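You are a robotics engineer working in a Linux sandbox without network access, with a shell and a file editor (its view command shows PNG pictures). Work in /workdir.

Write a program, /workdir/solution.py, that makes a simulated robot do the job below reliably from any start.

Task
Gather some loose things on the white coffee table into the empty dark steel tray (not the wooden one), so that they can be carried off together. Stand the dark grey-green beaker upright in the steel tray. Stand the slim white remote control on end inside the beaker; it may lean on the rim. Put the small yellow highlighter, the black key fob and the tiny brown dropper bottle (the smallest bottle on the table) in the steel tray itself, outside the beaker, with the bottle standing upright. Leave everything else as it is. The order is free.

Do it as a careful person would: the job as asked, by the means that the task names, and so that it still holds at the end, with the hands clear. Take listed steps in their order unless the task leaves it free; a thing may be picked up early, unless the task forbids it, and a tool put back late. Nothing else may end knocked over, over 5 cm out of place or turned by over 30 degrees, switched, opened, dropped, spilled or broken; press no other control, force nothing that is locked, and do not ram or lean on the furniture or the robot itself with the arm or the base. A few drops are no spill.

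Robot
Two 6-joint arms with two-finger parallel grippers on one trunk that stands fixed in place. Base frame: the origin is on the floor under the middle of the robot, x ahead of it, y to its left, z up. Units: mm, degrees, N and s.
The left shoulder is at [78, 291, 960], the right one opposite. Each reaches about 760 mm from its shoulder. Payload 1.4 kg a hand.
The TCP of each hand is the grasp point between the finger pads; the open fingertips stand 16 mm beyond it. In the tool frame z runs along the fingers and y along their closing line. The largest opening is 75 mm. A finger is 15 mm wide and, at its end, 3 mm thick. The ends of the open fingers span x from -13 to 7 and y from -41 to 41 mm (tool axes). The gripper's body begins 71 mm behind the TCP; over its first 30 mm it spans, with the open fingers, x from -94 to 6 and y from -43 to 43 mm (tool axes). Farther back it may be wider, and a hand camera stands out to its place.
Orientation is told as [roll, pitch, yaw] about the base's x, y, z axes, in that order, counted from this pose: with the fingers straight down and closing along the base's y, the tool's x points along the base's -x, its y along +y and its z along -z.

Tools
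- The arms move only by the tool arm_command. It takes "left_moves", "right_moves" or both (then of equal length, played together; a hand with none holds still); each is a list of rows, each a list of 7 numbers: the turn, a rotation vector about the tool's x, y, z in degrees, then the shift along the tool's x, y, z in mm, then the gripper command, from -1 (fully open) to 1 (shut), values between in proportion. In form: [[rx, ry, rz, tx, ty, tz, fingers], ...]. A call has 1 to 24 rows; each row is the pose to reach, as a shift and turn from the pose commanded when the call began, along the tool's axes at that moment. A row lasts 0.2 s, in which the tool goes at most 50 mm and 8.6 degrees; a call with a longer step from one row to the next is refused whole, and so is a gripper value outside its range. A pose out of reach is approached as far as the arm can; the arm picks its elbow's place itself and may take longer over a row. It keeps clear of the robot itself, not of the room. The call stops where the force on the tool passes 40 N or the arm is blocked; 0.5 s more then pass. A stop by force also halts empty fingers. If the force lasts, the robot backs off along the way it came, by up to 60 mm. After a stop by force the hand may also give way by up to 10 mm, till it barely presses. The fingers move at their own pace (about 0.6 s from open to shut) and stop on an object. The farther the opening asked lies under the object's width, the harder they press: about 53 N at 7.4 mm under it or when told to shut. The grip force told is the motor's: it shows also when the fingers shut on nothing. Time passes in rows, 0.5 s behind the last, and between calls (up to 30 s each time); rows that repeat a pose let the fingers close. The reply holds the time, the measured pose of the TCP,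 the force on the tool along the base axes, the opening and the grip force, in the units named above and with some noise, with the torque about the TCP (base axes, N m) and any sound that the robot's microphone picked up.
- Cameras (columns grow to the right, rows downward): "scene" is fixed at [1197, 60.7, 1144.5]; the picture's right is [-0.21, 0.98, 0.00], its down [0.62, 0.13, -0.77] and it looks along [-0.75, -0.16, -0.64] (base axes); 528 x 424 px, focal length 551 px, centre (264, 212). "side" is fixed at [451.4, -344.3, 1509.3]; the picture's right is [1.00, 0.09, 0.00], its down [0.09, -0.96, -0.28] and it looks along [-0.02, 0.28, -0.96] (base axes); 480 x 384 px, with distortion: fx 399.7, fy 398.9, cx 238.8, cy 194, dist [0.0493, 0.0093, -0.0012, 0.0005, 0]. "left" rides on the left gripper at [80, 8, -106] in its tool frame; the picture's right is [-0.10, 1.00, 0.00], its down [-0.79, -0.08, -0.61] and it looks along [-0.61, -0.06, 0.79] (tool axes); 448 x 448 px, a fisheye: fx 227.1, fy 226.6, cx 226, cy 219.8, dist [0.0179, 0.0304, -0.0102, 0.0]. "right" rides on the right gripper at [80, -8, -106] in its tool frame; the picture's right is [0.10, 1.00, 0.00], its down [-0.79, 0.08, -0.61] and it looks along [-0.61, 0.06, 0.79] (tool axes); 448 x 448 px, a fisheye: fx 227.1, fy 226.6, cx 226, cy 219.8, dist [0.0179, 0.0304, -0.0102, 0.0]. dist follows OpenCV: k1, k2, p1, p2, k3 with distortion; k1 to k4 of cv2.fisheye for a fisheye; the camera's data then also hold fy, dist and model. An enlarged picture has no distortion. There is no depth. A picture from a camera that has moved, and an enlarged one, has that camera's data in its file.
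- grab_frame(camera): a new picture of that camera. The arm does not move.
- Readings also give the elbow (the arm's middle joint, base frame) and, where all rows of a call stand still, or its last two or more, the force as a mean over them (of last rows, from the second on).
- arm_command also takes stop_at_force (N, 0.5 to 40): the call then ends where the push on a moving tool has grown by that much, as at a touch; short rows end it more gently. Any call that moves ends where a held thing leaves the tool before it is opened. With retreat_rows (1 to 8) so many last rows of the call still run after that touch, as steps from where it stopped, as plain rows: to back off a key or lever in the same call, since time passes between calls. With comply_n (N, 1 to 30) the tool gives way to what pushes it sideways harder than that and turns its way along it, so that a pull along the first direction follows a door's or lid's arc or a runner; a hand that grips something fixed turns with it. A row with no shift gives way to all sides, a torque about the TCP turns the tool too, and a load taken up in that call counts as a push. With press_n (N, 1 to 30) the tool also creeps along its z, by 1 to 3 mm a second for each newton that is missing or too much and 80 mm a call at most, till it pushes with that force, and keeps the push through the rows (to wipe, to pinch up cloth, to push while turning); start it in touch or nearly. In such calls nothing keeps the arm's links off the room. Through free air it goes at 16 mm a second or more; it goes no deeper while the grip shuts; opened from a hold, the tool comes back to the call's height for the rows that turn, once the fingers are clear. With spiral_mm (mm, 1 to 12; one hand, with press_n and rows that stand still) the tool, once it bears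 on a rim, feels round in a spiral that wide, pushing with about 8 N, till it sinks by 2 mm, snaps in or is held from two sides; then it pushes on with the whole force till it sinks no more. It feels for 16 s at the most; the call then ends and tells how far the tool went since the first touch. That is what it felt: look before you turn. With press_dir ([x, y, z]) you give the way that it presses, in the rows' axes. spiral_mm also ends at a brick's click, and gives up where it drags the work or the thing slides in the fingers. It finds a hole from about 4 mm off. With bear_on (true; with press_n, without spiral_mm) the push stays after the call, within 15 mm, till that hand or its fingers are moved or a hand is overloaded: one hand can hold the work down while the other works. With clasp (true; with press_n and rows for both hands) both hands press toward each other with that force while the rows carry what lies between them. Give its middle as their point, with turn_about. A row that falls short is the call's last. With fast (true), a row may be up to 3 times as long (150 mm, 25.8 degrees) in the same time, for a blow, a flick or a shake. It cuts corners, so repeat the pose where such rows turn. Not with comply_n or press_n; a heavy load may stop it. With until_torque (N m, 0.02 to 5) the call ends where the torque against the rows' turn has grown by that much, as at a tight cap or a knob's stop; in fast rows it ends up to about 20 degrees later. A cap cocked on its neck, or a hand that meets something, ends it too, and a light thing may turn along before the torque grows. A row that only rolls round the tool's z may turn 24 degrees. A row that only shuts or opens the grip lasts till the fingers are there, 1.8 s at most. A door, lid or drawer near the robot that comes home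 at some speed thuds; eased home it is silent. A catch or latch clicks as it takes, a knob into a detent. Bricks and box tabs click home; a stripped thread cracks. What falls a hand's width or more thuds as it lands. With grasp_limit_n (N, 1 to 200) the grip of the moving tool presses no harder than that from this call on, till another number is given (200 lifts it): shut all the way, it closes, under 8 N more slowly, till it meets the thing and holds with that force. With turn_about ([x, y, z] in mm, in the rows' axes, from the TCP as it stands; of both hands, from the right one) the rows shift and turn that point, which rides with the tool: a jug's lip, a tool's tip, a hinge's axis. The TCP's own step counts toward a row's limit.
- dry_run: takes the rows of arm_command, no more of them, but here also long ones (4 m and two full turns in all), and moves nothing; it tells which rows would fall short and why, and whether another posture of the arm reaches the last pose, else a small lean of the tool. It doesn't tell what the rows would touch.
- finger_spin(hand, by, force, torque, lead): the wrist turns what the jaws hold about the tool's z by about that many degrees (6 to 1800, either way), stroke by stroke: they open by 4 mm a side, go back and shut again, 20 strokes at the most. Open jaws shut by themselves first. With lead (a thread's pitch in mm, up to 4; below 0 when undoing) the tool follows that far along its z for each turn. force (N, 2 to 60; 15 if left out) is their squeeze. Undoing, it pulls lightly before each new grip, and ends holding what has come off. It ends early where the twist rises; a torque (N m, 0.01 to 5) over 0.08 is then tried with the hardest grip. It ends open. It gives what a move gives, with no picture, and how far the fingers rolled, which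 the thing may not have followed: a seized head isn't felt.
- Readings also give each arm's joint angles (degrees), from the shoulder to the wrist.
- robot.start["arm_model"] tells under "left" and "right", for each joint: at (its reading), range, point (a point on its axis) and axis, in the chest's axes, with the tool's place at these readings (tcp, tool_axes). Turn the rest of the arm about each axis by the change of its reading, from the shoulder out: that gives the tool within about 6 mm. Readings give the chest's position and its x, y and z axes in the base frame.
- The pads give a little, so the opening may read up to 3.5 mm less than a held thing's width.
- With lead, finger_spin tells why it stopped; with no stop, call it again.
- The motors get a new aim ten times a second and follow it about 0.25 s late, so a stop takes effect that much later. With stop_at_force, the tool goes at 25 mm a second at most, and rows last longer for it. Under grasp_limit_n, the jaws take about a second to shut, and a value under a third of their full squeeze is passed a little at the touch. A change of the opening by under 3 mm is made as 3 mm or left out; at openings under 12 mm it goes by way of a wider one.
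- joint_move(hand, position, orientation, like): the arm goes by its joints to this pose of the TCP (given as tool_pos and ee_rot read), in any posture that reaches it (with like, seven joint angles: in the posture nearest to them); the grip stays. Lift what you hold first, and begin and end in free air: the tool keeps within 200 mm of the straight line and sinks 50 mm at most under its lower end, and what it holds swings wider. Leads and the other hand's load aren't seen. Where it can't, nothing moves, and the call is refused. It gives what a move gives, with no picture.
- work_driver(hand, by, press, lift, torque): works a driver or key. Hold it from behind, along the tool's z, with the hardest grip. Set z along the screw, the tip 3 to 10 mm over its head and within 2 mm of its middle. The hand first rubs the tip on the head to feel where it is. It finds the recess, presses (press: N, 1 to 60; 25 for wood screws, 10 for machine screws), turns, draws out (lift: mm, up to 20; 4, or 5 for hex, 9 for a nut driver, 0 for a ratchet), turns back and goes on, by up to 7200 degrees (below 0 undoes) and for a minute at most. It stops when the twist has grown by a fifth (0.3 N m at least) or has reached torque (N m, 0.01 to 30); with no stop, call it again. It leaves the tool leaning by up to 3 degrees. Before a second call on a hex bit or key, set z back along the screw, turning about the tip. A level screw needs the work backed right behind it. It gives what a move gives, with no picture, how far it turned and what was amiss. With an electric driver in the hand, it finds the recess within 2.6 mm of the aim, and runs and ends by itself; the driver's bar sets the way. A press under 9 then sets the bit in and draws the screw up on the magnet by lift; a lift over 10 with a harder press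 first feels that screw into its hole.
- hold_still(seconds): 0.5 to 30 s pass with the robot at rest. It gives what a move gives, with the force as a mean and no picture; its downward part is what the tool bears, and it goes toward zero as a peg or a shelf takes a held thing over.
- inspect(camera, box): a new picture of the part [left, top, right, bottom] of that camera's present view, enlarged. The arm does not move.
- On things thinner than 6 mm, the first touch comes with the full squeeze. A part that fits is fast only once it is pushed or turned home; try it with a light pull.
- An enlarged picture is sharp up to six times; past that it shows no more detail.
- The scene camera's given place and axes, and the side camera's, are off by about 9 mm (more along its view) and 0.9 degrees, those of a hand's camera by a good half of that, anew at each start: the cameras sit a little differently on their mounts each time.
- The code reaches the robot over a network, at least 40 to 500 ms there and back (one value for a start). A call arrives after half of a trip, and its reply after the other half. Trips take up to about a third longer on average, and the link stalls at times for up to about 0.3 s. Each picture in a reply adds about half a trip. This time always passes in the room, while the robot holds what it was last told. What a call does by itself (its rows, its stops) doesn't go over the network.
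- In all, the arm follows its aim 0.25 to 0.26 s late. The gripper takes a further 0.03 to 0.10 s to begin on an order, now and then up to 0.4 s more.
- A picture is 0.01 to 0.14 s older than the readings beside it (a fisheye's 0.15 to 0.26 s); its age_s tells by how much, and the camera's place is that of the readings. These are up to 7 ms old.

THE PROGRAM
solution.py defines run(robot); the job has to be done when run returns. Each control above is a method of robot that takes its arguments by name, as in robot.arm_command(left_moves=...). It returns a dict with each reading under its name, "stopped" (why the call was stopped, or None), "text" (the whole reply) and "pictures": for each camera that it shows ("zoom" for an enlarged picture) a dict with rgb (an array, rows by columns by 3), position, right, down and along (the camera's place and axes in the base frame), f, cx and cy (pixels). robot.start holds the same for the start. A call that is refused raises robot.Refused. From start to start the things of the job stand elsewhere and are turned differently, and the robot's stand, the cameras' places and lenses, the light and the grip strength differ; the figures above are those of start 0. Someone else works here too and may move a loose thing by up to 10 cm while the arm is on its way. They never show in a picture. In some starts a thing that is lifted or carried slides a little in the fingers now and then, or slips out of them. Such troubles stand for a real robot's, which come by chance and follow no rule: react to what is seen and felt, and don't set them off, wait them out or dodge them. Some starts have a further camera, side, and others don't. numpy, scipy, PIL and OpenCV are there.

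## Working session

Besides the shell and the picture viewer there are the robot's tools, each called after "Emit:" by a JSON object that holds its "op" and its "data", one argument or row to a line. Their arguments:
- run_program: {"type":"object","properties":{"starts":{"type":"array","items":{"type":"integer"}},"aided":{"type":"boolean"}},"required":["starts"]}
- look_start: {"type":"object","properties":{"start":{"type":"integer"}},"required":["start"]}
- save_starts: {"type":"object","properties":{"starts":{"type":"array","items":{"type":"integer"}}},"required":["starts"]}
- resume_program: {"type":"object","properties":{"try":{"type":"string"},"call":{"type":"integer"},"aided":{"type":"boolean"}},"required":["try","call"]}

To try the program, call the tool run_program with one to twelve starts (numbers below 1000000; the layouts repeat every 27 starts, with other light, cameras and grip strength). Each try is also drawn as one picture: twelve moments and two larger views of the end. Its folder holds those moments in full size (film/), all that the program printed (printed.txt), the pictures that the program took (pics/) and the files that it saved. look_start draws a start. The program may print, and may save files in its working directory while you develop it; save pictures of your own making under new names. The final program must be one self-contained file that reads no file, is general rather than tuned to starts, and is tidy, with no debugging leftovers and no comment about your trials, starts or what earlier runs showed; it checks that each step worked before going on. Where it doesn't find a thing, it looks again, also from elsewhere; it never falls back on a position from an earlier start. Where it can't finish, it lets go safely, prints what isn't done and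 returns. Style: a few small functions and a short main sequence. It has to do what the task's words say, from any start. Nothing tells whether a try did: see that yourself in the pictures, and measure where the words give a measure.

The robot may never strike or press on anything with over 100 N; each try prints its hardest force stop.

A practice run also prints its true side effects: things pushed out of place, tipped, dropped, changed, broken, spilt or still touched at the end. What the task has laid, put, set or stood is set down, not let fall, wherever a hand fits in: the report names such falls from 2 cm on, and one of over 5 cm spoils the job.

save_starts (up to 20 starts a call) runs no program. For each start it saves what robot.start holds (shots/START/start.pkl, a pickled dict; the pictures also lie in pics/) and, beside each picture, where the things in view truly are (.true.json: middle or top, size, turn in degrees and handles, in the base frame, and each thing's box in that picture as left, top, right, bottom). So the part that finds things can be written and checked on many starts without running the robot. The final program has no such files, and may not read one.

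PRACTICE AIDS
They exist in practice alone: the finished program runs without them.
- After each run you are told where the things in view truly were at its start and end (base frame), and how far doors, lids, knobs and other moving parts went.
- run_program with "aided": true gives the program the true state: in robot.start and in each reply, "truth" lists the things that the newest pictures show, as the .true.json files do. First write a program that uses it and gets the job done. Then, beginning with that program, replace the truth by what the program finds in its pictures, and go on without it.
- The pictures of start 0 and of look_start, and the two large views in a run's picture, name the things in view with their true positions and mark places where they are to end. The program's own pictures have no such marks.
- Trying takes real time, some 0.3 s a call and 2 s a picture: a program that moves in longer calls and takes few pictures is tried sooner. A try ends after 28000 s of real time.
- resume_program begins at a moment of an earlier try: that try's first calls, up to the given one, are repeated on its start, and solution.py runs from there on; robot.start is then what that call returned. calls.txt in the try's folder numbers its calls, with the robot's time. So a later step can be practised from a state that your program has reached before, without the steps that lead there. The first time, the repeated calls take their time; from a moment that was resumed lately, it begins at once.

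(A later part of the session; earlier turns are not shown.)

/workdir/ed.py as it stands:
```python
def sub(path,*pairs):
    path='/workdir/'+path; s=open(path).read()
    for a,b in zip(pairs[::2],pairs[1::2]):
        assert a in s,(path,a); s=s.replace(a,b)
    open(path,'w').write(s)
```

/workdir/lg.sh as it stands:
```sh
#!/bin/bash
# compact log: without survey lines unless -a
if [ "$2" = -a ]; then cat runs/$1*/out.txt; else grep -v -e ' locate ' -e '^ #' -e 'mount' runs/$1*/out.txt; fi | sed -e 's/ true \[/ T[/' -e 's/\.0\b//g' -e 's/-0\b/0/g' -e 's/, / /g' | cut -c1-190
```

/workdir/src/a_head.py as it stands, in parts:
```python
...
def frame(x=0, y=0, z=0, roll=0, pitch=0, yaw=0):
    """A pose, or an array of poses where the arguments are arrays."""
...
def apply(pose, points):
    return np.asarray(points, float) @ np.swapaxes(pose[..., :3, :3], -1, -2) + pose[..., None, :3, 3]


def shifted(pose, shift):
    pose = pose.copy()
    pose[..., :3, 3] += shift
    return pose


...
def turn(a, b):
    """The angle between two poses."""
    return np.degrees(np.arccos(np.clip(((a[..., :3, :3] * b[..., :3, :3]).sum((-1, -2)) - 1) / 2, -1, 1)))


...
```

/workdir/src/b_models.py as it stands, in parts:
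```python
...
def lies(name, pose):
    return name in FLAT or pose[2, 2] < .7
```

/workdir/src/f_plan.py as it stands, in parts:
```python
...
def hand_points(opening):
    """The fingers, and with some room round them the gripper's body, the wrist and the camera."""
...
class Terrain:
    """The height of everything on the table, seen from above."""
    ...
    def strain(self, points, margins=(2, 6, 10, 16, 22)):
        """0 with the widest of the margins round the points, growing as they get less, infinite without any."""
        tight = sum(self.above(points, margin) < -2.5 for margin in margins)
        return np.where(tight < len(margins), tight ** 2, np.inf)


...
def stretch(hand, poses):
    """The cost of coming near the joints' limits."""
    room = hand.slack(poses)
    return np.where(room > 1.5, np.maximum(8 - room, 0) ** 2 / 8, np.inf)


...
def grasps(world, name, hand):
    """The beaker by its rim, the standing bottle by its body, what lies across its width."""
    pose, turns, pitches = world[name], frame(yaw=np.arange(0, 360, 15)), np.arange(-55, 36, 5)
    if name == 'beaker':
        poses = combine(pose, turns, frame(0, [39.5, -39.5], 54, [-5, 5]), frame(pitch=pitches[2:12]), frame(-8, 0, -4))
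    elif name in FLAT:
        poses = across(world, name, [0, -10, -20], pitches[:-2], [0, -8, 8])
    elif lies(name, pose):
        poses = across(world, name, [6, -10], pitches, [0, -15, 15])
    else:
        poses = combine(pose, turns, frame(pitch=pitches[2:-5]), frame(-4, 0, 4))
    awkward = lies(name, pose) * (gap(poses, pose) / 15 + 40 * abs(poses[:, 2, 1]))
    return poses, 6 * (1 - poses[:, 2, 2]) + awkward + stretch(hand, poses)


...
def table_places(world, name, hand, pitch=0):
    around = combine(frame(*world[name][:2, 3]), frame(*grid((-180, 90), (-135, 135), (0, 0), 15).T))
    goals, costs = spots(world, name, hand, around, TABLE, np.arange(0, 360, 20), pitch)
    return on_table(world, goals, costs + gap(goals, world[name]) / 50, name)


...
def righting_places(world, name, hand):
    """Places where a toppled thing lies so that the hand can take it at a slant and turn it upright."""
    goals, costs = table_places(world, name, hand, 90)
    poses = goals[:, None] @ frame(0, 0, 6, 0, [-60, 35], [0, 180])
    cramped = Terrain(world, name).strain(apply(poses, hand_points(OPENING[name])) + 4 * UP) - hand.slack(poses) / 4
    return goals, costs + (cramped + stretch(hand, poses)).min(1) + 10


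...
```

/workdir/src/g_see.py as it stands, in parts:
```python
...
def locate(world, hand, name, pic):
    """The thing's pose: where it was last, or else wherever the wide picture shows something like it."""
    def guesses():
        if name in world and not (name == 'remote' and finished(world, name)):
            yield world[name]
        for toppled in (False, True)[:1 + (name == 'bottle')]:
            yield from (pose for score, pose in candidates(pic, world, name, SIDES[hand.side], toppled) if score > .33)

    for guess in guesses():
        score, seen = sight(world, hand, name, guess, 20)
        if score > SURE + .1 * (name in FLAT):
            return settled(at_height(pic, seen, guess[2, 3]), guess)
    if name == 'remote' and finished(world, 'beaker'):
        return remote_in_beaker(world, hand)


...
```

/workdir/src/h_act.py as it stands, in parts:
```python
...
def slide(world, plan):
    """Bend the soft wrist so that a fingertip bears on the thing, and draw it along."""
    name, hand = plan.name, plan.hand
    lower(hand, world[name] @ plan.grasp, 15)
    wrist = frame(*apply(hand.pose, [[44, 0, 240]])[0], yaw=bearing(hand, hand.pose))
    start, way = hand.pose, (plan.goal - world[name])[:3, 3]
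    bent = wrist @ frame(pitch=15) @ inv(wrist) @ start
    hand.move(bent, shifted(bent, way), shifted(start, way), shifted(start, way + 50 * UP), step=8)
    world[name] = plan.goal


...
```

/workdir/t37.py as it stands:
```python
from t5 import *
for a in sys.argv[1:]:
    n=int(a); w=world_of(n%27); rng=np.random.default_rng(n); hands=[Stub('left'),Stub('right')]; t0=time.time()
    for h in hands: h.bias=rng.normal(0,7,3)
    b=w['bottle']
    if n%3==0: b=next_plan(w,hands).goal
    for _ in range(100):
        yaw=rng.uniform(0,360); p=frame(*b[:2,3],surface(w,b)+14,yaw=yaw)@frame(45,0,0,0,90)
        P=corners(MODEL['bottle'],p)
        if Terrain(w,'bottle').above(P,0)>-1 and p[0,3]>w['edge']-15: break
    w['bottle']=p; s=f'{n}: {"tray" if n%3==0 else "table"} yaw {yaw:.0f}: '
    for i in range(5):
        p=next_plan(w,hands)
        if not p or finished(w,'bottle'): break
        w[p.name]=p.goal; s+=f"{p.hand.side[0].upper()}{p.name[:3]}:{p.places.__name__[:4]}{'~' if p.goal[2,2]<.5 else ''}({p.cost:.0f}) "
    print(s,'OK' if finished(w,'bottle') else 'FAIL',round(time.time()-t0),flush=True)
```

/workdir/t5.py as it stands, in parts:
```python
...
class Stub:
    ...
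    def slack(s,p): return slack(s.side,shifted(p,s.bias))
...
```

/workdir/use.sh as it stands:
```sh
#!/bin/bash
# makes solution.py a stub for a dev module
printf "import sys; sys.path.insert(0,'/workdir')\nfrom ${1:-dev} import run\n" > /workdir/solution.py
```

```bash
cd /workdir && for r in 56 57 59 83; do echo == $r; ./lg.sh 024_start$r -a | sed -n '/tipped/,$p' | grep -v -e afar -e '^ #' -e TRAY | awk '/PLAN/{p=($0~/bottle/)} /tipped/{p=1} p' | grep -v -e 'locate [^b]' -e 'locate beak' | head -24 | cut -c1-160; done
```

```text
== 56
>> tipped on purpose
   recover at [362 230 502 41 -18 -17] opening 0
     now T[6794 -15367 -59971] y-162 h78
  #19 c80 locate bott 0.28 [626 249 462 -69 86 -5] d[-16.1 -8.2 22.6 0.5 -4.1 2.5] T[6794 -15367 -59971] y-162 h78
  #21 c88 locate bott 0.20 [313 -251 444 165 82 75] d[0.1 1.1 5 7.9 -2.3 0.9] T[6794 -15367 -59971] y-162 h78
  #22 c90 locate bott 0.24 [307 -384 458 -173 70 -88] d[0.6 -5.4 19 -19.8 0.9 0.8] T[6794 -15367 -59971] y-162 h78
  #23 c92 locate bott 0.19 [311 -296 439 -150 84 119] d[0.4 0.2 0.1 5.5 3.2 0.7] T[6794 -15367 -59971] y-162 h78
  #25 c102 locate bott 0.26 [634 253 445 -30 87 35] d[-6.2 -5.7 6 1.6 -2.5 2.3] T[6794 -15367 -59971] y-162 h78
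  #26 c104 locate bott 0.28 [315 -2 444 130 86 -145] d[3.1 0.1 4.7 -2.3 3 -1.7] T[6794 -15367 -59971] y-162 h78
  #27 c106 locate bott 0.33 [574 217 416 -160 74 -90] d[11.9 3.5 -23.1 -15.3 -2.6 -9.8] T[6794 -15367 -59971] y-162 h78
  #29 c116 locate bott 0.28 [321 -4 431 69 84 -20] d[2 -2.3 -7.9 -2.1 -5.4 1.4] T[6794 -15367 -59971] y-162 h78
  #31 c125 locate bott 0.28 [637 249 461 149 89 -150] d[-10.8 -4.5 22.3 0.7 1.2 0.2] T[6794 -15367 -59971] y-162 h78
  #32 c127 locate bott 0.04 [628 367 475 152 80 110] d[-14.9 -17.1 35.9 10.3 1.9 9.9] T[6794 -15367 -59971] y-162 h78
  #33 c129 locate bott 0.38 [580 209 407 -42 81 36] d[10.7 5 -31.6 5.1 -7.2 1] T[6794 -15367 -59971] y-162 h78
c129 t341 PLAN left bottle righting_places cost 51 from [568 209 449 -15 -10 81] to [387 208 449 -15 -10 103]
  #34 c132 approach bott 0.43 [588 214 410 -58 86 18] d[18.4 8.2 -29.4 1.3 -3.7 -1.8] T[6794 -15367 -59971] y-162 h78
c132 t361 PLAN left bottle nearer_places cost 8 from [596 182 491 -30 -16 85] to [426 192 491 -30 -16 85]
  #35 c137 approach bott 0.42 [572 214 435 14 81 91] d[0.3 8.1 -4 9 0 1.4] T[6794 -15367 -59971] y-162 h78
  c151 lower [597 182 491 -30 -16 86] off [2.6 0.9 10.9] touch slack 8 -1/1 -1/2 -2/4 -2/6 -2/8 0/12 0/16 1/8
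  #36 touch [599 182 502 -34 -16 87]
   !! stopped 155 stopped in row 24 (left hand): the arm was blocked (hand on something outside); the commanded pose is now the measured one
   slid [412 256 439 -18 90 77] 0/16 1/8
     now T[6794 -15367 -59971] y-162 h78
>> the left arm was stopped: stopped in row 24 (left hand): the arm was blocked (hand on something outside); the commanded pose is now the measured one
== 57
>> tipped on purpose
   recover at [307 270 502 -3 19 0] opening 0
     now T[372 245 439] y-84 h33
  #15 c73 locate bott 0.66 [366 276 429 -17 86 -12] d[2.5 2.8 -10.2 0.9 -4.4 -1.1] T[372 245 439] y-84 h33
c73 t224 PLAN left bottle righting_places cost 26 from [370 274 442 0 10 5] to [301 314 442 0 10 -120]
  #16 c78 approach bott 0.58 [364 272 437 22 84 29] d[0.1 -1.5 -2.3 2.8 -5.7 2.2] T[372 245 439] y-84 h33
  c85 lower [370 274 442 0 10 7] off [0.6 0.2 9.4] touch slack 11 -27/6 -24/5 -2/5 0/6 0/7 1/-2
  #17 c90 check_load bott 0.55 [358 274 470 177 89 -176] in[-5 0 -4 1 80 1]>[-1 -1 -13 1 80 1] op 26.5 T[363 248 470] y-82 h38
   replan cost 10 hand [312 316 452 0 10 -120] thing [313 319 439 -1 90 -94] bias [6.6 -26.6 -7.3]
  #19 c94 check_load bott 0.54 [314 319 500 38 88 -81] in[-1 -1 -13 1 80 1]>[-2 0 -14 5 80 5] op 26.2 T[330 294 508] y151 h36
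   replan cost 8 hand [312 315 453 -1 10 -120] thing [314 319 439 -2 90 -99] bias [6.6 -26.6 -7.3]
  c113 lower [312 315 453 -1 10 -120] off [1 0.2 -9.2] touch slack 17 -3/2 -3/2 -2/4 -2/2 -1/8 0/11 0/17 0/5
  #20 c119 confirm bott 0.65 [309 329 432 29 88 -90] d[-5 10 -6.5 -2.5 0 0.5] T[325 298 439] y151 h35
c119 t359 PLAN left bottle tray_places cost 5 from [305 322 441 0 30 -120] to [482 98 473 0 -60 -1]
  #21 c123 approach bott 0.67 [310 330 434 66 85 -54] d[0.5 1.3 -4.8 -4 -2.9 0.1] T[325 298 439] y151 h35
  c132 lower [305 322 441 0 30 -120] off [0.5 1.1 4.6] touch slack 10 -28/2 -23/4 -2/2 -4/2 -1/6 0/9 0/13 0/1
  #22 c137 check_load bott 0.61 [299 335 475 59 88 -62] in[-6 0 -6 0 60 0]>[-3 0 -10 7 58 6] op 26.8 T[314 304 474] y148 h37
   replan cost 2 hand [478 98 472 -3 -58 -1] thing [484 98 464 0 0 -1] bias [6.8 -26.2 -8.9]
  #24 c143 check_load bott 0.51 [487 98 527 -2 0 -4] in[-3 0 -10 7 58 6]>[1 0 -11 0 57 0] op 26.2 T[489 75 521] y-76 h70
   replan cost 3 hand [484 89 470 0 -57 -5] thing [494 88 465 0 0 -5] bias [6.8 -26.2 -8.9]
  c156 lower [484 89 470 0 -57 -5] off [2.8 0 3.9] touch slack 10 -3/4 -2/0 -3/4 -3/7 -2/6 0/6 0/9 1/-7
  #25 c162 confirm bott 0.64 [492 88 467 0 -4 -5] d[-1.9 0.2 2 0.1 -3.9 0] T[496 63 463] y-77 h68
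Traceback (most recent call last):
  File "/workdir/dev.py" line 111 in run
== 59
>> tipped on purpose
   recover at [304 257 504 33 1 -6] opening 0
     now T[453 269 439] y-159 h31
  #13 c66 locate bott 0.20 [272 163 464 0 2 0] d[0.5 -1.8 3.8 0.5 1.6 0] T[453 269 439] y-159 h31
  #14 c68 locate bott 0.57 [447 279 435 -48 89 -119] d[2.1 1.7 -4 0.7 0.4 0.7] T[453 269 439] y-159 h31
c68 t193 PLAN left bottle righting_places cost 32 from [447 273 441 0 5 -71] to [293 274 441 0 5 -120]
  #15 c72 approach bott 0.45 [446 278 431 -31 86 -100] d[0.2 0 -8 -4.1 0.8 1.3] T[453 269 439] y-159 h31
  c82 lower [447 274 441 0 0 -69] off [0.1 0.1 10.8] touch slack 9 -16/4 -10/1 -24/8 -2/4 0/6 0/10 0/0
  #16 c87 check_load bott 0.38 [438 271 461 -1 87 -70] in[-4 1 -2 0 90 0]>[7 0 -19 15 86 15] op 26.7 T[443 274 467] y-32 h30
   replan cost 12 hand [306 291 458 -1 4 -119] thing [303 286 439 -3 90 -106] bias [7.4 -8.1 -8.2]
  #18 c91 check_load bott 0.43 [309 293 508 155 87 36] in[7 1 -19 15 86 15]>[-2 2 -10 69 87 69] op 26.7 T[324 288 511] y-121 h32
   replan cost 9 hand [291 277 449 -2 1 -120] thing [294 278 439 -1 90 -107] bias [7.4 -8.1 -8.2]
  c107 lower [291 277 449 -2 1 -120] off [1.1 0.2 -2.5] touch slack 19 -3/3 -2/1 -3/2 -3/3 -1/9 0/10 0/16 0/6
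   !! 109 heard: crash thud
  #19 c113 confirm bott 0.02 [297 246 428 -127 76 126] d[3.5 -31.4 -10.9 12.9 5.5 13.3] T[6775 -15335 -59982] y-68 h65
>> the bottle did not come to rest as it should
   recover at [285 282 568 -3 2 -120] opening 55.7
  #23 c130 locate bott 0.21 [569 297 445 -176 87 43] d[-2.9 0.9 5.6 2 -2 -2.4] T[6775 -15335 -59982] y-68 h65
  #24 c132 locate bott 0.23 [559 151 438 -23 81 -23] d[1 3.9 -1.3 -3.5 -8.6 0.9] T[6775 -15335 -59982] y-68 h65
  #25 c134 locate bott 0.14 [525 194 440 -158 84 164] d[-1.1 0.8 0.7 1.8 5.5 2.6] T[6775 -15335 -59982] y-68 h65
  #27 c142 locate bott 0.30 [648 158 451 33 78 30] d[2.4 -6.7 12.5 7.2 -10.1 -6.1] T[6775 -15335 -59982] y-68 h65
  #29 c152 locate bott 0.28 [562 291 469 49 84 90] d[-22.4 -18.6 30.4 5.6 0.7 -7.2] T[6775 -15335 -59982] y-68 h65
  #31 c161 locate bott 0.20 [349 -111 439 153 84 155] d[0 -1.2 0.1 2.6 5.2 0.9] T[6775 -15335 -59982] y-68 h65
  #33 c171 locate bott 0.19 [583 306 452 -6 75 38] d[-4.9 -4.3 13 9.1 -11.9 0.4] T[6775 -15335 -59982] y-68 h65
== 83
>> tipped on purpose
   recover at [373 232 503 33 -7 -11] opening 0
     now T[442 243 439] y17 h37
  #16 c75 locate bott 0.57 [452 230 440 -133 89 154] d[0.3 0.1 1.4 0.4 0.8 0.7] T[442 243 439] y17 h37
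c75 t203 PLAN left bottle righting_places cost 43 from [449 233 448 -15 -5 108] to [381 244 448 -15 -5 -59]
  #17 c79 approach bott 0.55 [451 221 442 32 89 -41] d[-1 -9.2 2.6 0.5 0.6 0.1] T[442 243 439] y17 h37
  c93 lower [449 233 448 -15 -5 109] off [0.7 0.7 2.8] touch slack 6 -23/4 -4/3 -2/3 -4/4 -1/11 0/14 0/17 1/5
  #18 c98 check_load bott 0.47 [439 230 466 -134 87 154] in[-4 0 -9 -71 74 108]>[-6 2 -13 -79 74 101] op 26.5 T[427 244 468] y19 h40
   replan cost 9 hand [383 237 452 -16 -3 -59] thing [379 240 439 22 90 95] bias [-14.3 13.5 -9]
  #20 c104 check_load bott 0.42 [377 239 500 135 89 -105] in[-6 1 -13 -79 74 101]>[-6 -1 -13 -81 75 99] op 26.5 T[367 254 497] y-149 h41
   replan cost 8 hand [384 236 452 -15 -2 -59] thing [377 239 439 14 90 129] bias [-14.3 13.5 -9]
  c118 lower [384 236 452 -15 -2 -59] off [1.9 0.1 2.8] touch slack 17 -3/3 -3/6 -3/3 -3/3 -2/2 0/6 0/7 1/-1
   !! 122 heard: crash thud
  #21 c124 confirm bott 0.07 [381 251 445 -153 83 -64] d[3.5 12.4 6.2 -4.1 -6.3 -30.7] T[6775 -15331 -59985] y-166 h65
>> the bottle did not come to rest as it should
   recover at [377 235 574 -16 -2 -59] opening 56.3
  #25 c139 locate bott 0.18 [654 262 444 -74 79 -8] d[-2.7 -2.2 4.5 -2.2 -11 3] T[6775 -15331 -59985] y-166 h65
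  #26 c141 locate bott 0.15 [610 129 451 174 64 -9] d[-2.9 4.8 11.8 -2.8 -25.6 -3] T[6775 -15331 -59985] y-166 h65
  #28 c150 locate bott 0.18 [329 -239 441 -161 73 111] d[0.4 2.6 1.7 16.6 5.3 3.2] T[6775 -15331 -59985] y-166 h65
  #29 c152 locate bott 0.26 [322 -376 444 82 86 -9] d[0.1 0.6 5.2 0.7 -4.4 0.5] T[6775 -15331 -59985] y-166 h65
  #30 c154 locate bott 0.18 [327 -266 433 167 80 77] d[0.7 7.9 -6 9.8 -2.4 0.5] T[6775 -15331 -59985] y-166 h65
  #32 c163 locate bott 0.29 [635 251 457 -112 86 -49] d[-15.6 -11.4 18.4 -3.2 -2.7 0.7] T[6775 -15331 -59985] y-166 h65
  #34 c172 locate bott 0.32 [600 133 451 -173 82 4] d[-7.2 -2.8 12 1 -8.3 -3.3] T[6775 -15331 -59985] y-166 h65
  #36 c181 locate bott 0.27 [647 258 458 11 85 72] d[-8.8 -4.9 19 4.4 -1.5 0.2] T[6775 -15331 -59985] y-166 h65
```

```bash
cd /workdir && python3 - <<'E'
from ed import sub
sub('src/f_plan.py','''    """Places where a toppled thing lies so that the hand can take it at a slant and turn it upright."""
    goals, costs = table_places(world, name, hand, 90)
    poses = goals[:, None] @ frame(0, 0, 6, 0, [-60, 35], [0, 180])
    cramped = Terrain(world, name).strain(apply(poses, hand_points(OPENING[name])) + 4 * UP) - hand.slack(poses) / 4
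    return goals, costs + (cramped + stretch(hand, poses)).min(1) + 10
''','''    """Places where a toppled thing can't roll toward the table's edge, and can be taken at a slant to be stood up."""
    goals, costs = table_places(world, name, hand, 90)
    poses = goals[:, None] @ frame(0, 0, 6, 0, [-60, 45], [0, 180])
    cramped = Terrain(world, name).strain(apply(poses, hand_points(OPENING[name])) + 4 * UP) - hand.slack(poses) / 4
    costs = costs + (cramped + stretch(hand, poses)).min(1) + (world['edge'] + 90 - goals[:, 0, 3]).clip(0) / 5
    return goals, np.where(abs(goals[:, 1, 2]) < .4, costs + 10 + 10 * abs(goals[:, 1, 2]), np.inf)
''','''frame(pitch=pitches[2:-5]), frame(-4, 0, 4))''','''frame(pitch=pitches[2:-5]), frame(-4, 0, 4))''')
sub('src/g_see.py','''SURE + .1 * (name in FLAT)''','''SURE + .1 * lies(name, guess)''')
E
(python3 t37.py $(seq 100 111) > v/o1.txt & python3 t37.py $(seq 112 123) > v/o2.txt; wait); cat v/o1.txt v/o2.txt | sed 's/bot//g'
```

```text
100: table yaw 328: Lhig:tray(7) L:near~(5) L:near~(5) L:near~(5) L:near~(5)  FAIL 26
101: table yaw 313: Lhig:tray(20) L:near~(5) L:near~(5) L:near~(5) L:near~(5)  FAIL 26
102: tray yaw 321: L:near~(15) L:near~(13) L:near~(12) L:near~(13) L:near~(12)  FAIL 25
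103: table yaw 104: L:tray(24)  OK 5
104: table yaw 265: L:righ~(33) L:tray(13)  OK 10
105: tray yaw 318: L:near~(16) L:near~(16) L:near~(14) L:near~(16) L:near~(14)  FAIL 19
106: table yaw 116: L:tray(28)  OK 5
107: table yaw 356: L:near~(5) L:near~(5) L:near~(5) L:near~(5) L:near~(5)  FAIL 29
108: tray yaw 322: R:near~(13) R:near~(13) R:near~(11) R:near~(13) R:near~(11)  FAIL 23
109: table yaw 55: L:righ~(36) L:tray(14)  OK 13
110: table yaw 25: L:near~(6) L:near~(6) L:near~(6) L:near~(6) L:near~(6)  FAIL 21
111: tray yaw 287: L:near~(8) L:near~(6) L:near~(6) L:near~(6) L:near~(6)  FAIL 24
112: table yaw 298: L:righ~(67) L:tray(9)  OK 11
113: table yaw 61: L:righ~(38) L:tray(13)  OK 10
114: tray yaw 157: L:near~(24) L:tray(14)  OK 11
115: table yaw 78: L:righ~(53) L:tray(15)  OK 8
116: table yaw 108: L:hand(33) L:tray(8)  OK 4
117: tray yaw 251: R:tray(17)  OK 2
118: table yaw 242: L:tray(15)  OK 4
119: table yaw 6: L:near~(5) L:near~(5) L:near~(5) L:near~(5) L:near~(5)  FAIL 23
120: tray yaw 196: L:tray(25)  OK 6
121: table yaw 77: L:righ~(57) L:tray(13)  OK 9
122: table yaw 278: L:righ~(38) L:tray(10)  OK 10
123: tray yaw 332: R:near~(8) R:righ~(107) R:tray(21)  OK 16
```

```bash
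cd /workdir && python3 - <<'E'
from ed import sub
sub('src/f_plan.py','''    """Places where a toppled thing can't roll toward the table's edge, and can be taken at a slant to be stood up."""''','''    """Places where a toppled thing won't roll off the table, best so that it can be taken at a slant and stood up."""''',
'''    costs = costs + (cramped + stretch(hand, poses)).min(1) + (world['edge'] + 90 - goals[:, 0, 3]).clip(0) / 5
    return goals, np.where(abs(goals[:, 1, 2]) < .4, costs + 10 + 10 * abs(goals[:, 1, 2]), np.inf)
''','''    rolling = abs(goals[:, 1, 2])
    safe = (goals[:, 0, 3] > world['edge'] + 30 + 45 * rolling) & (hand.load is not None or turn(goals, world[name]) > 45)
    return goals, np.where(safe, costs + 10 + 8 * rolling + (cramped + stretch(hand, poses)).min(1).clip(max=30), np.inf)
''')
E
(python3 t37.py $(seq 100 111) > v/o1.txt & python3 t37.py $(seq 112 123) > v/o2.txt; wait); cat v/o1.txt v/o2.txt | sed 's/bot//g'
```

```text
100: table yaw 328: L:righ~(76) L:righ~(34) L:tray(9)  OK 14
101: table yaw 313: L:righ~(59) L:righ~(53) L:righ~(47) L:righ~(53) L:righ~(47)  FAIL 25
102: tray yaw 321: L:near~(15) L:righ~(55) L:righ~(48) L:tray(18)  OK 22
103: table yaw 104: L:tray(24)  OK 5
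104: table yaw 265: L:righ~(31) L:tray(13)  OK 8
105: tray yaw 318: L:near~(16) L:righ~(75) L:tray(12)  OK 14
106: table yaw 116: L:tray(28)  OK 5
107: table yaw 356: L:righ~(42) L:tray(12)  OK 13
108: tray yaw 322: R:near~(13) R:righ~(86) R:near~(52) R:tray(32)  OK 24
109: table yaw 55: L:righ~(37) L:tray(18)  OK 11
110: table yaw 25: L:righ~(65) L:righ~(49) L:righ~(54) L:righ~(66) L:tray(16)  OK 21
111: tray yaw 287: L:near~(8) L:righ~(65) L:righ~(57) L:tray(14)  OK 21
112: table yaw 298: L:righ~(59) L:tray(9)  OK 10
113: table yaw 61: L:righ~(34) L:tray(14)  OK 10
114: tray yaw 157: L:near~(24) L:tray(14)  OK 9
115: table yaw 78: L:righ~(42) L:tray(15)  OK 6
116: table yaw 108: L:hand(33) L:tray(8)  OK 3
117: tray yaw 251: R:tray(17)  OK 2
118: table yaw 242: L:tray(15)  OK 3
119: table yaw 6: L:righ~(49) L:tray(17)  OK 10
120: tray yaw 196: L:tray(25)  OK 6
121: table yaw 77: L:righ~(47) L:tray(13)  OK 8
122: table yaw 278: L:righ~(32) L:tray(11)  OK 10
123: tray yaw 332: R:near~(8) R:near~(6) R:near~(5) R:near~(6) R:near~(5)  FAIL 44
```

```bash
cd /workdir && python3 - <<'E'
from ed import sub
sub('src/h_act.py','shifted(start, way + 50 * UP), step=8)','shifted(start, way + 50 * UP), step=20)')
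E
./use.sh; cp -r src v/src_025
```

```text
(no output)
```

Emit:
{"op": "run_program", "data": {
  "starts": [139,141,142,144,146,158],
  "aided": false
}}

```text
start 139: the program ran to its end; ended at 433 s after 371 calls; force stops 0; side effects: none; picture: runs/025_start139/film.png
truly, at the start (base frame, mm): dark green beaker middle [527.0, -297.0, 479.0], turned 24.0 degrees; steel tray top [492.0, 35.0, 427.0], turned -82.0 degrees; remote control middle [368.0, -192.0, 433.0], turned 175.0 degrees; tea cup top [527.0, -297.0, 430.0], turned 24.0 degrees; small highlighter middle [474.0, 290.0, 431.0], turned -127.0 degrees; key fob middle [605.0, 269.0, 432.0], turned 176.0 degrees; dropper bottle middle [330.0, 240.0, 459.0], turned -90.0 degrees; tall red tea tin lid middle [417.0, 435.0, 667.0], turned -92.0 degrees; lid middle [330.0, 240.0, 488.0], turned -90.0 degrees; tall red tea tin middle [417.0, 435.0, 569.0], turned -92.0 degrees; round red tea caddy lid middle [586.0, 424.0, 634.0], turned -90.0 degrees; orange tea tin lid middle [414.0, 529.0, 630.0], turned -92.0 degrees; slim red tea caddy lid middle [539.0, 512.0, 614.0], turned -90.0 degrees; round red tea caddy middle [586.0, 424.0, 548.0], turned -90.0 degrees; orange tea tin middle [414.0, 529.0, 548.0], turned -92.0 degrees; steel tray middle [492.0, 35.0, 449.0], turned -82.0 degrees
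truly, at the end (base frame, mm): dark green beaker middle [541.0, 11.0, 483.0], turned 16.0 degrees; steel tray top [491.0, 35.0, 427.0], turned -82.0 degrees; remote control middle [543.0, 9.0, 501.0], turned -152.0 degrees; tea cup top [541.0, 11.0, 434.0], turned 16.0 degrees; small highlighter middle [378.0, 2.0, 435.0], turned 109.0 degrees; key fob middle [423.0, 61.0, 436.0], turned 147.0 degrees; dropper bottle middle [484.0, 97.0, 463.0], turned -94.0 degrees; tall red tea tin lid middle [417.0, 435.0, 667.0], turned -92.0 degrees; orange tea tin lid middle [414.0, 529.0, 630.0], turned -92.0 degrees; tall red tea tin middle [417.0, 435.0, 569.0], turned -92.0 degrees; round red tea caddy lid middle [586.0, 424.0, 634.0], turned -90.0 degrees; slim red tea caddy lid middle [539.0, 512.0, 614.0], turned -90.0 degrees; orange tea tin middle [414.0, 529.0, 548.0], turned -92.0 degrees; round red tea caddy middle [586.0, 424.0, 548.0], turned -90.0 degrees; slim red tea caddy middle [539.0, 512.0, 537.0], turned -90.0 degrees; lid middle [484.0, 97.0, 492.0], turned -94.0 degrees
Everything is in the tray.

start 141: the program ran to its end; ended at 503 s after 368 calls; force stops 0; side effects: none; picture: runs/025_start141/film.png
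truly, at the start (base frame, mm): dark green beaker middle [616.0, -190.0, 479.0], turned 162.0 degrees; steel tray top [471.0, 73.0, 427.0], turned 94.0 degrees; remote control middle [340.0, -255.0, 433.0], turned -64.0 degrees; tea cup top [616.0, -190.0, 430.0], turned 162.0 degrees; small highlighter middle [492.0, 282.0, 431.0], turned -13.0 degrees; key fob middle [642.0, 325.0, 432.0], turned -2.0 degrees; dropper bottle middle [330.0, 340.0, 459.0], turned -90.0 degrees; tall red tea tin lid middle [417.0, 535.0, 667.0], turned -92.0 degrees; lid middle [330.0, 340.0, 488.0], turned -90.0 degrees; round red tea caddy lid middle [586.0, 524.0, 634.0], turned -90.0 degrees; tall red tea tin middle [417.0, 535.0, 569.0], turned -92.0 degrees; steel tray middle [471.0, 73.0, 449.0], turned 94.0 degrees; round red tea caddy middle [586.0, 524.0, 548.0], turned -90.0 degrees; slim red tea caddy lid middle [539.0, 611.0, 614.0], turned -90.0 degrees; orange tea tin lid middle [414.0, 629.0, 630.0], turned -92.0 degrees; slim red tea caddy middle [539.0, 611.0, 537.0], turned -90.0 degrees
truly, at the end (base frame, mm): dark green beaker middle [531.0, 40.0, 483.0], turned 170.0 degrees; steel tray top [469.0, 73.0, 427.0], turned 94.0 degrees; remote control middle [535.0, 42.0, 501.0], turned 21.0 degrees; tea cup top [531.0, 40.0, 434.0], turned 170.0 degrees; small highlighter middle [336.0, 52.0, 435.0], turned -92.0 degrees; key fob middle [406.0, 72.0, 436.0], turned -95.0 degrees; dropper bottle middle [467.0, 132.0, 463.0], turned -83.0 degrees; tall red tea tin lid middle [417.0, 535.0, 667.0], turned -92.0 degrees; orange tea tin lid middle [414.0, 629.0, 630.0], turned -92.0 degrees; tall red tea tin middle [417.0, 535.0, 569.0], turned -92.0 degrees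; round red tea caddy lid middle [586.0, 524.0, 634.0], turned -90.0 degrees; slim red tea caddy lid middle [539.0, 611.0, 614.0], turned -90.0 degrees; orange tea tin middle [414.0, 629.0, 548.0], turned -92.0 degrees; round red tea caddy middle [586.0, 524.0, 548.0], turned -90.0 degrees; lid middle [467.0, 132.0, 492.0], turned -83.0 degrees; slim red tea caddy middle [539.0, 611.0, 537.0], turned -90.0 degrees
the remote is not where it was
Everything is in the tray.

start 142: the program ran to its end; ended at 459 s after 335 calls; force stops 0; side effects: none; picture: runs/025_start142/film.png
truly, at the start (base frame, mm): dark green beaker middle [601.0, -285.0, 479.0], turned 26.0 degrees; steel tray top [532.0, -54.0, 427.0], turned -93.0 degrees; remote control middle [451.0, -315.0, 433.0], turned -113.0 degrees; tea cup top [601.0, -285.0, 430.0], turned 26.0 degrees; small highlighter middle [502.0, 166.0, 431.0], turned 64.0 degrees; key fob middle [621.0, 179.0, 432.0], turned -119.0 degrees; dropper bottle middle [380.0, 190.0, 459.0], turned -90.0 degrees; lid middle [380.0, 190.0, 488.0], turned -90.0 degrees; tall red tea tin lid middle [467.0, 385.0, 667.0], turned -92.0 degrees; tall red tea tin middle [467.0, 385.0, 569.0], turned -92.0 degrees; steel tray middle [532.0, -54.0, 449.0], turned -93.0 degrees; round red tea caddy lid middle [636.0, 374.0, 634.0], turned -90.0 degrees; orange tea tin lid middle [464.0, 479.0, 630.0], turned -92.0 degrees; round red tea caddy middle [636.0, 374.0, 548.0], turned -90.0 degrees; orange tea tin middle [464.0, 479.0, 548.0], turned -92.0 degrees; slim red tea caddy lid middle [589.0, 462.0, 614.0], turned -90.0 degrees
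truly, at the end (base frame, mm): dark green beaker middle [568.0, -99.0, 483.0], turned 5.0 degrees; steel tray top [532.0, -54.0, 427.0], turned -93.0 degrees; remote control middle [571.0, -99.0, 501.0], turned -17.0 degrees; tea cup top [568.0, -99.0, 434.0], turned 5.0 degrees; small highlighter middle [414.0, -56.0, 435.0], turned -82.0 degrees; key fob middle [443.0, 6.0, 436.0], turned 158.0 degrees; dropper bottle middle [522.0, 14.0, 463.0], turned -115.0 degrees; tall red tea tin lid middle [467.0, 385.0, 667.0], turned -92.0 degrees; orange tea tin lid middle [464.0, 479.0, 630.0], turned -92.0 degrees; tall red tea tin middle [467.0, 385.0, 569.0], turned -92.0 degrees; round red tea caddy lid middle [636.0, 374.0, 634.0], turned -90.0 degrees; slim red tea caddy lid middle [589.0, 462.0, 614.0], turned -90.0 degrees; orange tea tin middle [464.0, 479.0, 548.0], turned -92.0 degrees; lid middle [522.0, 14.0, 492.0], turned -115.0 degrees; round red tea caddy middle [636.0, 374.0, 548.0], turned -90.0 degrees; slim red tea caddy middle [589.0, 462.0, 537.0], turned -90.0 degrees
Everything is in the tray.

start 144: the program ran to its end; ended at 472 s after 328 calls; force stops 0; side effects: none; picture: runs/025_start144/film.png
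truly, at the start (base frame, mm): dark green beaker middle [507.0, -287.0, 479.0], turned 88.0 degrees; steel tray top [490.0, -90.0, 427.0], turned -90.0 degrees; remote control middle [378.0, -354.0, 433.0], turned 65.0 degrees; tea cup top [507.0, -287.0, 430.0], turned 88.0 degrees; small highlighter middle [445.0, 104.0, 431.0], turned 33.0 degrees; key fob middle [648.0, 141.0, 432.0], turned 11.0 degrees; dropper bottle middle [330.0, 140.0, 459.0], turned -90.0 degrees; lid middle [330.0, 140.0, 488.0], turned -90.0 degrees; tall red tea tin lid middle [417.0, 335.0, 667.0], turned -92.0 degrees; tall red tea tin middle [417.0, 335.0, 569.0], turned -92.0 degrees; steel tray middle [490.0, -90.0, 449.0], turned -90.0 degrees; round red tea caddy lid middle [586.0, 324.0, 634.0], turned -90.0 degrees; orange tea tin lid middle [414.0, 429.0, 630.0], turned -92.0 degrees; round red tea caddy middle [586.0, 324.0, 548.0], turned -90.0 degrees; slim red tea caddy lid middle [539.0, 411.0, 614.0], turned -90.0 degrees; orange tea tin middle [414.0, 429.0, 548.0], turned -92.0 degrees
truly, at the end (base frame, mm): dark green beaker middle [556.0, -121.0, 483.0], turned 30.0 degrees; steel tray top [490.0, -90.0, 427.0], turned -90.0 degrees; remote control middle [561.0, -121.0, 501.0], turned 177.0 degrees; tea cup top [556.0, -121.0, 434.0], turned 30.0 degrees; small highlighter middle [367.0, -94.0, 435.0], turned -78.0 degrees; key fob middle [411.0, -41.0, 436.0], turned -41.0 degrees; dropper bottle middle [478.0, -27.0, 463.0], turned -130.0 degrees; lid middle [478.0, -27.0, 492.0], turned -130.0 degrees; tall red tea tin lid middle [417.0, 335.0, 667.0], turned -92.0 degrees; tall red tea tin middle [417.0, 335.0, 569.0], turned -92.0 degrees; round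 red tea caddy lid middle [586.0, 324.0, 634.0], turned -90.0 degrees; steel tray middle [490.0, -90.0, 449.0], turned -90.0 degrees; orange tea tin lid middle [414.0, 429.0, 630.0], turned -92.0 degrees; round red tea caddy middle [586.0, 324.0, 548.0], turned -90.0 degrees; slim red tea caddy lid middle [539.0, 411.0, 614.0], turned -90.0 degrees
Everything is in the tray.

start 146: the program ran to its end; ended at 649 s after 401 calls; force stops 0; side effects: none; picture: runs/025_start146/film.png
truly, at the start (base frame, mm): dark green beaker middle [667.0, -262.0, 479.0], turned -143.0 degrees; steel tray top [540.0, 10.0, 427.0], turned -90.0 degrees; remote control middle [422.0, -292.0, 433.0], turned -172.0 degrees; tea cup top [667.0, -262.0, 430.0], turned -143.0 degrees; small highlighter middle [439.0, 172.0, 431.0], turned 8.0 degrees; key fob middle [592.0, 233.0, 432.0], turned -149.0 degrees; dropper bottle middle [380.0, 240.0, 459.0], turned -90.0 degrees; lid middle [380.0, 240.0, 488.0], turned -90.0 degrees; tall red tea tin lid middle [467.0, 435.0, 667.0], turned -92.0 degrees; tall red tea tin middle [467.0, 435.0, 569.0], turned -92.0 degrees; steel tray middle [540.0, 10.0, 449.0], turned -90.0 degrees; round red tea caddy lid middle [636.0, 424.0, 634.0], turned -90.0 degrees; orange tea tin lid middle [464.0, 529.0, 630.0], turned -92.0 degrees; round red tea caddy middle [636.0, 424.0, 548.0], turned -90.0 degrees; slim red tea caddy lid middle [589.0, 511.0, 614.0], turned -90.0 degrees; orange tea tin middle [464.0, 529.0, 548.0], turned -92.0 degrees
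truly, at the end (base frame, mm): dark green beaker middle [625.0, -47.0, 483.0], turned -106.0 degrees; steel tray top [536.0, 15.0, 427.0], turned -91.0 degrees; remote control middle [632.0, -45.0, 501.0], turned 10.0 degrees; tea cup top [625.0, -47.0, 434.0], turned -106.0 degrees; small highlighter middle [415.0, 23.0, 435.0], turned -96.0 degrees; key fob middle [521.0, -15.0, 436.0], turned 154.0 degrees; dropper bottle middle [519.0, 81.0, 463.0], turned -112.0 degrees; tall red tea tin lid middle [467.0, 435.0, 667.0], turned -92.0 degrees; orange tea tin lid middle [464.0, 529.0, 630.0], turned -92.0 degrees; tall red tea tin middle [467.0, 435.0, 569.0], turned -92.0 degrees; round red tea caddy lid middle [636.0, 424.0, 634.0], turned -90.0 degrees; slim red tea caddy lid middle [589.0, 511.0, 614.0], turned -90.0 degrees; orange tea tin middle [464.0, 529.0, 548.0], turned -92.0 degrees; lid middle [519.0, 81.0, 492.0], turned -112.0 degrees; round red tea caddy middle [636.0, 424.0, 548.0], turned -90.0 degrees; steel tray middle [536.0, 15.0, 449.0], turned -91.0 degrees
the highlighter is not where it was
the beaker is not where it was
Everything is in the tray.

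start 158: the program ran to its end; ended at 498 s after 396 calls; force stops 0; side effects: none; picture: runs/025_start158/film.png
truly, at the start (base frame, mm): dark green beaker middle [621.0, -264.0, 479.0], turned 116.0 degrees; steel tray top [540.0, -40.0, 427.0], turned -90.0 degrees; remote control middle [456.0, -370.0, 433.0], turned -179.0 degrees; tea cup top [621.0, -264.0, 430.0], turned 116.0 degrees; small highlighter middle [519.0, 154.0, 431.0], turned 72.0 degrees; key fob middle [612.0, 222.0, 432.0], turned 128.0 degrees; dropper bottle middle [380.0, 190.0, 459.0], turned -90.0 degrees; tall red tea tin lid middle [467.0, 385.0, 667.0], turned -92.0 degrees; lid middle [380.0, 190.0, 488.0], turned -90.0 degrees; tall red tea tin middle [467.0, 385.0, 569.0], turned -92.0 degrees; round red tea caddy lid middle [636.0, 374.0, 634.0], turned -90.0 degrees; orange tea tin lid middle [464.0, 479.0, 630.0], turned -92.0 degrees; slim red tea caddy lid middle [589.0, 462.0, 614.0], turned -90.0 degrees; round red tea caddy middle [636.0, 374.0, 548.0], turned -90.0 degrees; orange tea tin middle [464.0, 479.0, 548.0], turned -92.0 degrees; slim red tea caddy middle [589.0, 462.0, 537.0], turned -90.0 degrees
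truly, at the end (base frame, mm): dark green beaker middle [581.0, -61.0, 483.0], turned 162.0 degrees; steel tray top [540.0, -40.0, 427.0], turned -90.0 degrees; remote control middle [577.0, -60.0, 501.0], turned -14.0 degrees; tea cup top [581.0, -61.0, 434.0], turned 162.0 degrees; small highlighter middle [424.0, -57.0, 435.0], turned 81.0 degrees; key fob middle [434.0, 18.0, 436.0], turned 179.0 degrees; dropper bottle middle [521.0, 31.0, 463.0], turned -110.0 degrees; tall red tea tin lid middle [467.0, 385.0, 667.0], turned -92.0 degrees; orange tea tin lid middle [464.0, 479.0, 630.0], turned -92.0 degrees; tall red tea tin middle [467.0, 385.0, 569.0], turned -92.0 degrees; round red tea caddy lid middle [636.0, 374.0, 634.0], turned -90.0 degrees; slim red tea caddy lid middle [589.0, 462.0, 614.0], turned -90.0 degrees; orange tea tin middle [464.0, 479.0, 548.0], turned -92.0 degrees; lid middle [521.0, 31.0, 492.0], turned -110.0 degrees; round red tea caddy middle [636.0, 374.0, 548.0], turned -90.0 degrees; steel tray middle [540.0, -40.0, 449.0], turned -90.0 degrees
Everything is in the tray.
```

```bash
cd /workdir && for r in 141 146; do echo == $r; ./lg.sh 025_start$r | grep -v -e replan -e afar | awk '/PLAN/{p=($0~/remote/ && '$r'==141 || '$r'==146 && $0~/highl|beaker tray/)} p' | cut -c1-150; done
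```

```text
== 141
c263 t630 PLAN right remote in_beaker cost 5 from [353 -283 442 0 10 -65] to [521 51 551 0 -80 20]
  #36 c268 approach remo 0.16 [344 -254 435 10 -8 -66] d[11.4 -15.7 1.3 -2.7 -12.4 0.7] 
>> the remote is not where it was
   recover at [355 -282 489 0 10 -65] opening 66
c284 t678 PLAN right remote in_beaker cost 5 from [397 -371 442 0 10 -65] to [518 47 551 0 -80 20]
  #43 c288 approach remo 0.77 [383 -345 429 1 -2 -65] d[6.9 -18.9 -4.4 -1 -2 0.5] 
  #44 c291 approach remo 0.78 [375 -329 433 -1 -2 -65] d[0.4 0 0.5 -2.3 0.4 0] 
  c301 lower [397 -374 442 0 10 -65] off [1.2 0.9 1.9] touch slack 10 -23/6 -3/6 -4/4 -2/4 -1/7 0/8 0/8 0/-1
  #45 c305 check_load remo 0.78 [366 -322 464 -2 -2 -66] in[-47 0 -17 0 -10 0]>[-49 0 -19 -1 -13 -1] op 41.4 
  #46 c310 check_load remo 0.49 [431 -98 625 40 -69 -24] in[-49 0 -19 -1 -13 -1]>[-50 0 -19 0 -12 0] op 41.4 
  #47 c312 insert beak 0.33 [547 67 477 -1 -4 4] d[21.1 17.5 -5.9 0.9 -4 0] 
  #48 c316 check_load remo 0.42 [521 -27 631 60 -90 -45] in[-50 0 -19 0 -12 0]>[-51 0 -17 -5 -12 0] op 41.4 
  #49 c318 insert beak 0.64 [506 36 494 -2 -1 4] d[-19 -14.3 11.1 -2 -1.4 0] 
  c337 lower [520 48 635 -1 -78 26] off [0.2 0.1 0.7] free slack 7 -3/5 -4/4 -2/2 -4/6 -3/4 -4/7 -2/7 -4/5
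  c349 lower [520 48 555 -1 -78 26] off [0.3 0.8 4.3] touch slack 10 -3/4 -4/6 -2/4 -3/1 -2/3 0/4 0/9 1/-8
  #52 c362 remote end 0.71 
>> Everything is in the tray.
end c368 t861 cpu131 {'grab_frame': 30 'hold_still': 130 'inspect': 37 'arm_command': 512}
== 146
c80 t286 PLAN left highlighter nearer_places cost 18 from [456 150 473 -27 -14 63] to [456 190 473 -27 -14 63]
  #14 c86 approach high 0.24 [425 195 425 12 2 1] d[-24.2 28.2 -5.7 11.7 3.2 -5.7] 
>> the highlighter is not where it was
   recover at [458 150 519 -27 -15 63] opening 75
c98 t340 PLAN left highlighter nearer_places cost 20 from [439 135 473 -27 -14 23] to [439 175 473 -27 -14 23]
  #19 c104 approach high 0.63 [449 163 443 1 1 7] d[0.5 -3.5 11.8 1.2 1.6 0.2] 
  c119 lower [439 135 473 -27 -14 22] off [5.3 -2.6 -2.9] touch slack 23 -3/4 -4/4 -3/6 -3/4 -1/4 0/7 0/10 1/0
  #20 touch [444 132 470 -28 -15 22]
   slid [449 206 431 0 0 7] 1/0 40/-5
  #21 c125 confirm high 0.74 [430 203 431 -4 2 1] d[-18.7 -3.8 0 -4.5 1.2 -6.6] 
c125 t395 PLAN left highlighter tray_places cost 6 from [426 203 442 0 -10 1] to [425 0 446 0 -10 -80]
  #22 c130 approach high 0.57 [430 201 426 0 1 1] d[0.1 -1.2 -5.2 0.2 1 0.1] 
  c140 lower [426 203 442 0 -10 1] off [1.6 0.4 0.8] touch slack 21 -23/6 -4/4 -2/6 -4/4 -2/6 0/8 0/10 0/3
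  #23 c144 check_load high 0.53 [421 208 460 -1 4 0] in[2 0 -11 0 10 0]>[4 0 -14 -1 13 -1] op 21.1 
  #25 c149 check_load high 0.63 [425 4 493 -1 -2 -100] in[4 0 -14 -1 13 -1]>[5 -2 -16 -2 11 0] op 21 
  c163 lower [429 14 449 2 -11 -100] off [1.1 0.3 0.9] touch slack 12 -3/2 -3/5 -2/3 -4/6 0/6 -1/7 0/2 1/-3
  #26 c168 confirm high 0.77 [421 8 432 4 0 -95] d[-5.4 2.2 -3.2 0.4 -4.3 4.6] 
c213 t580 PLAN right beaker tray_places cost 8 from [669 -235 525 -7 -40 19] to [602 -34 529 -7 -40 59]
  #30 c218 approach beak 0.15 [719 -251 480 2 -3 0] d[36.6 21.4 1.2 1.6 -2.7 0] 
>> the beaker is not where it was
   recover at [668 -235 586 -7 -40 19] opening 40
c234 t636 PLAN right beaker tray_places cost 8 from [619 -238 525 -7 -40 19] to [604 -33 529 -7 -40 58]
  #37 c238 approach beak 0.52 [638 -283 482 1 0 0] d[5.7 -8.7 2.7 1 0.1 0] 
  c246 lower [619 -238 525 -7 -40 19] off [0.6 0.4 0.3] free slack 22 -21/5 -3/7 -27/4 -2/4 -2/5 -3/3 -2/4
  #38 c250 check_load beak 0.46 [610 -275 498 -2 3 1] in[-29 -35 -40 -8 40 -20]>[-28 -34 -36 -9 39 -19] op 5.6 
  #40 c256 check_load beak 0.38 [637 -52 543 0 0 34] in[-27 -34 -36 -9 39 -19]>[-28 -33 -36 -13 38 -26] op 5.6 
  c271 lower [607 -33 527 -4 -40 56] off [3.8 1.9 4.3] touch slack 6 0/8 -4/1 -1/0 -4/4 -1/4 -1/7 0/3 1/-8
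  #41 c276 confirm beak 0.66 [638 -50 487 3 0 33] d[0.4 3.3 3.7 2.6 1.2 0] 
```

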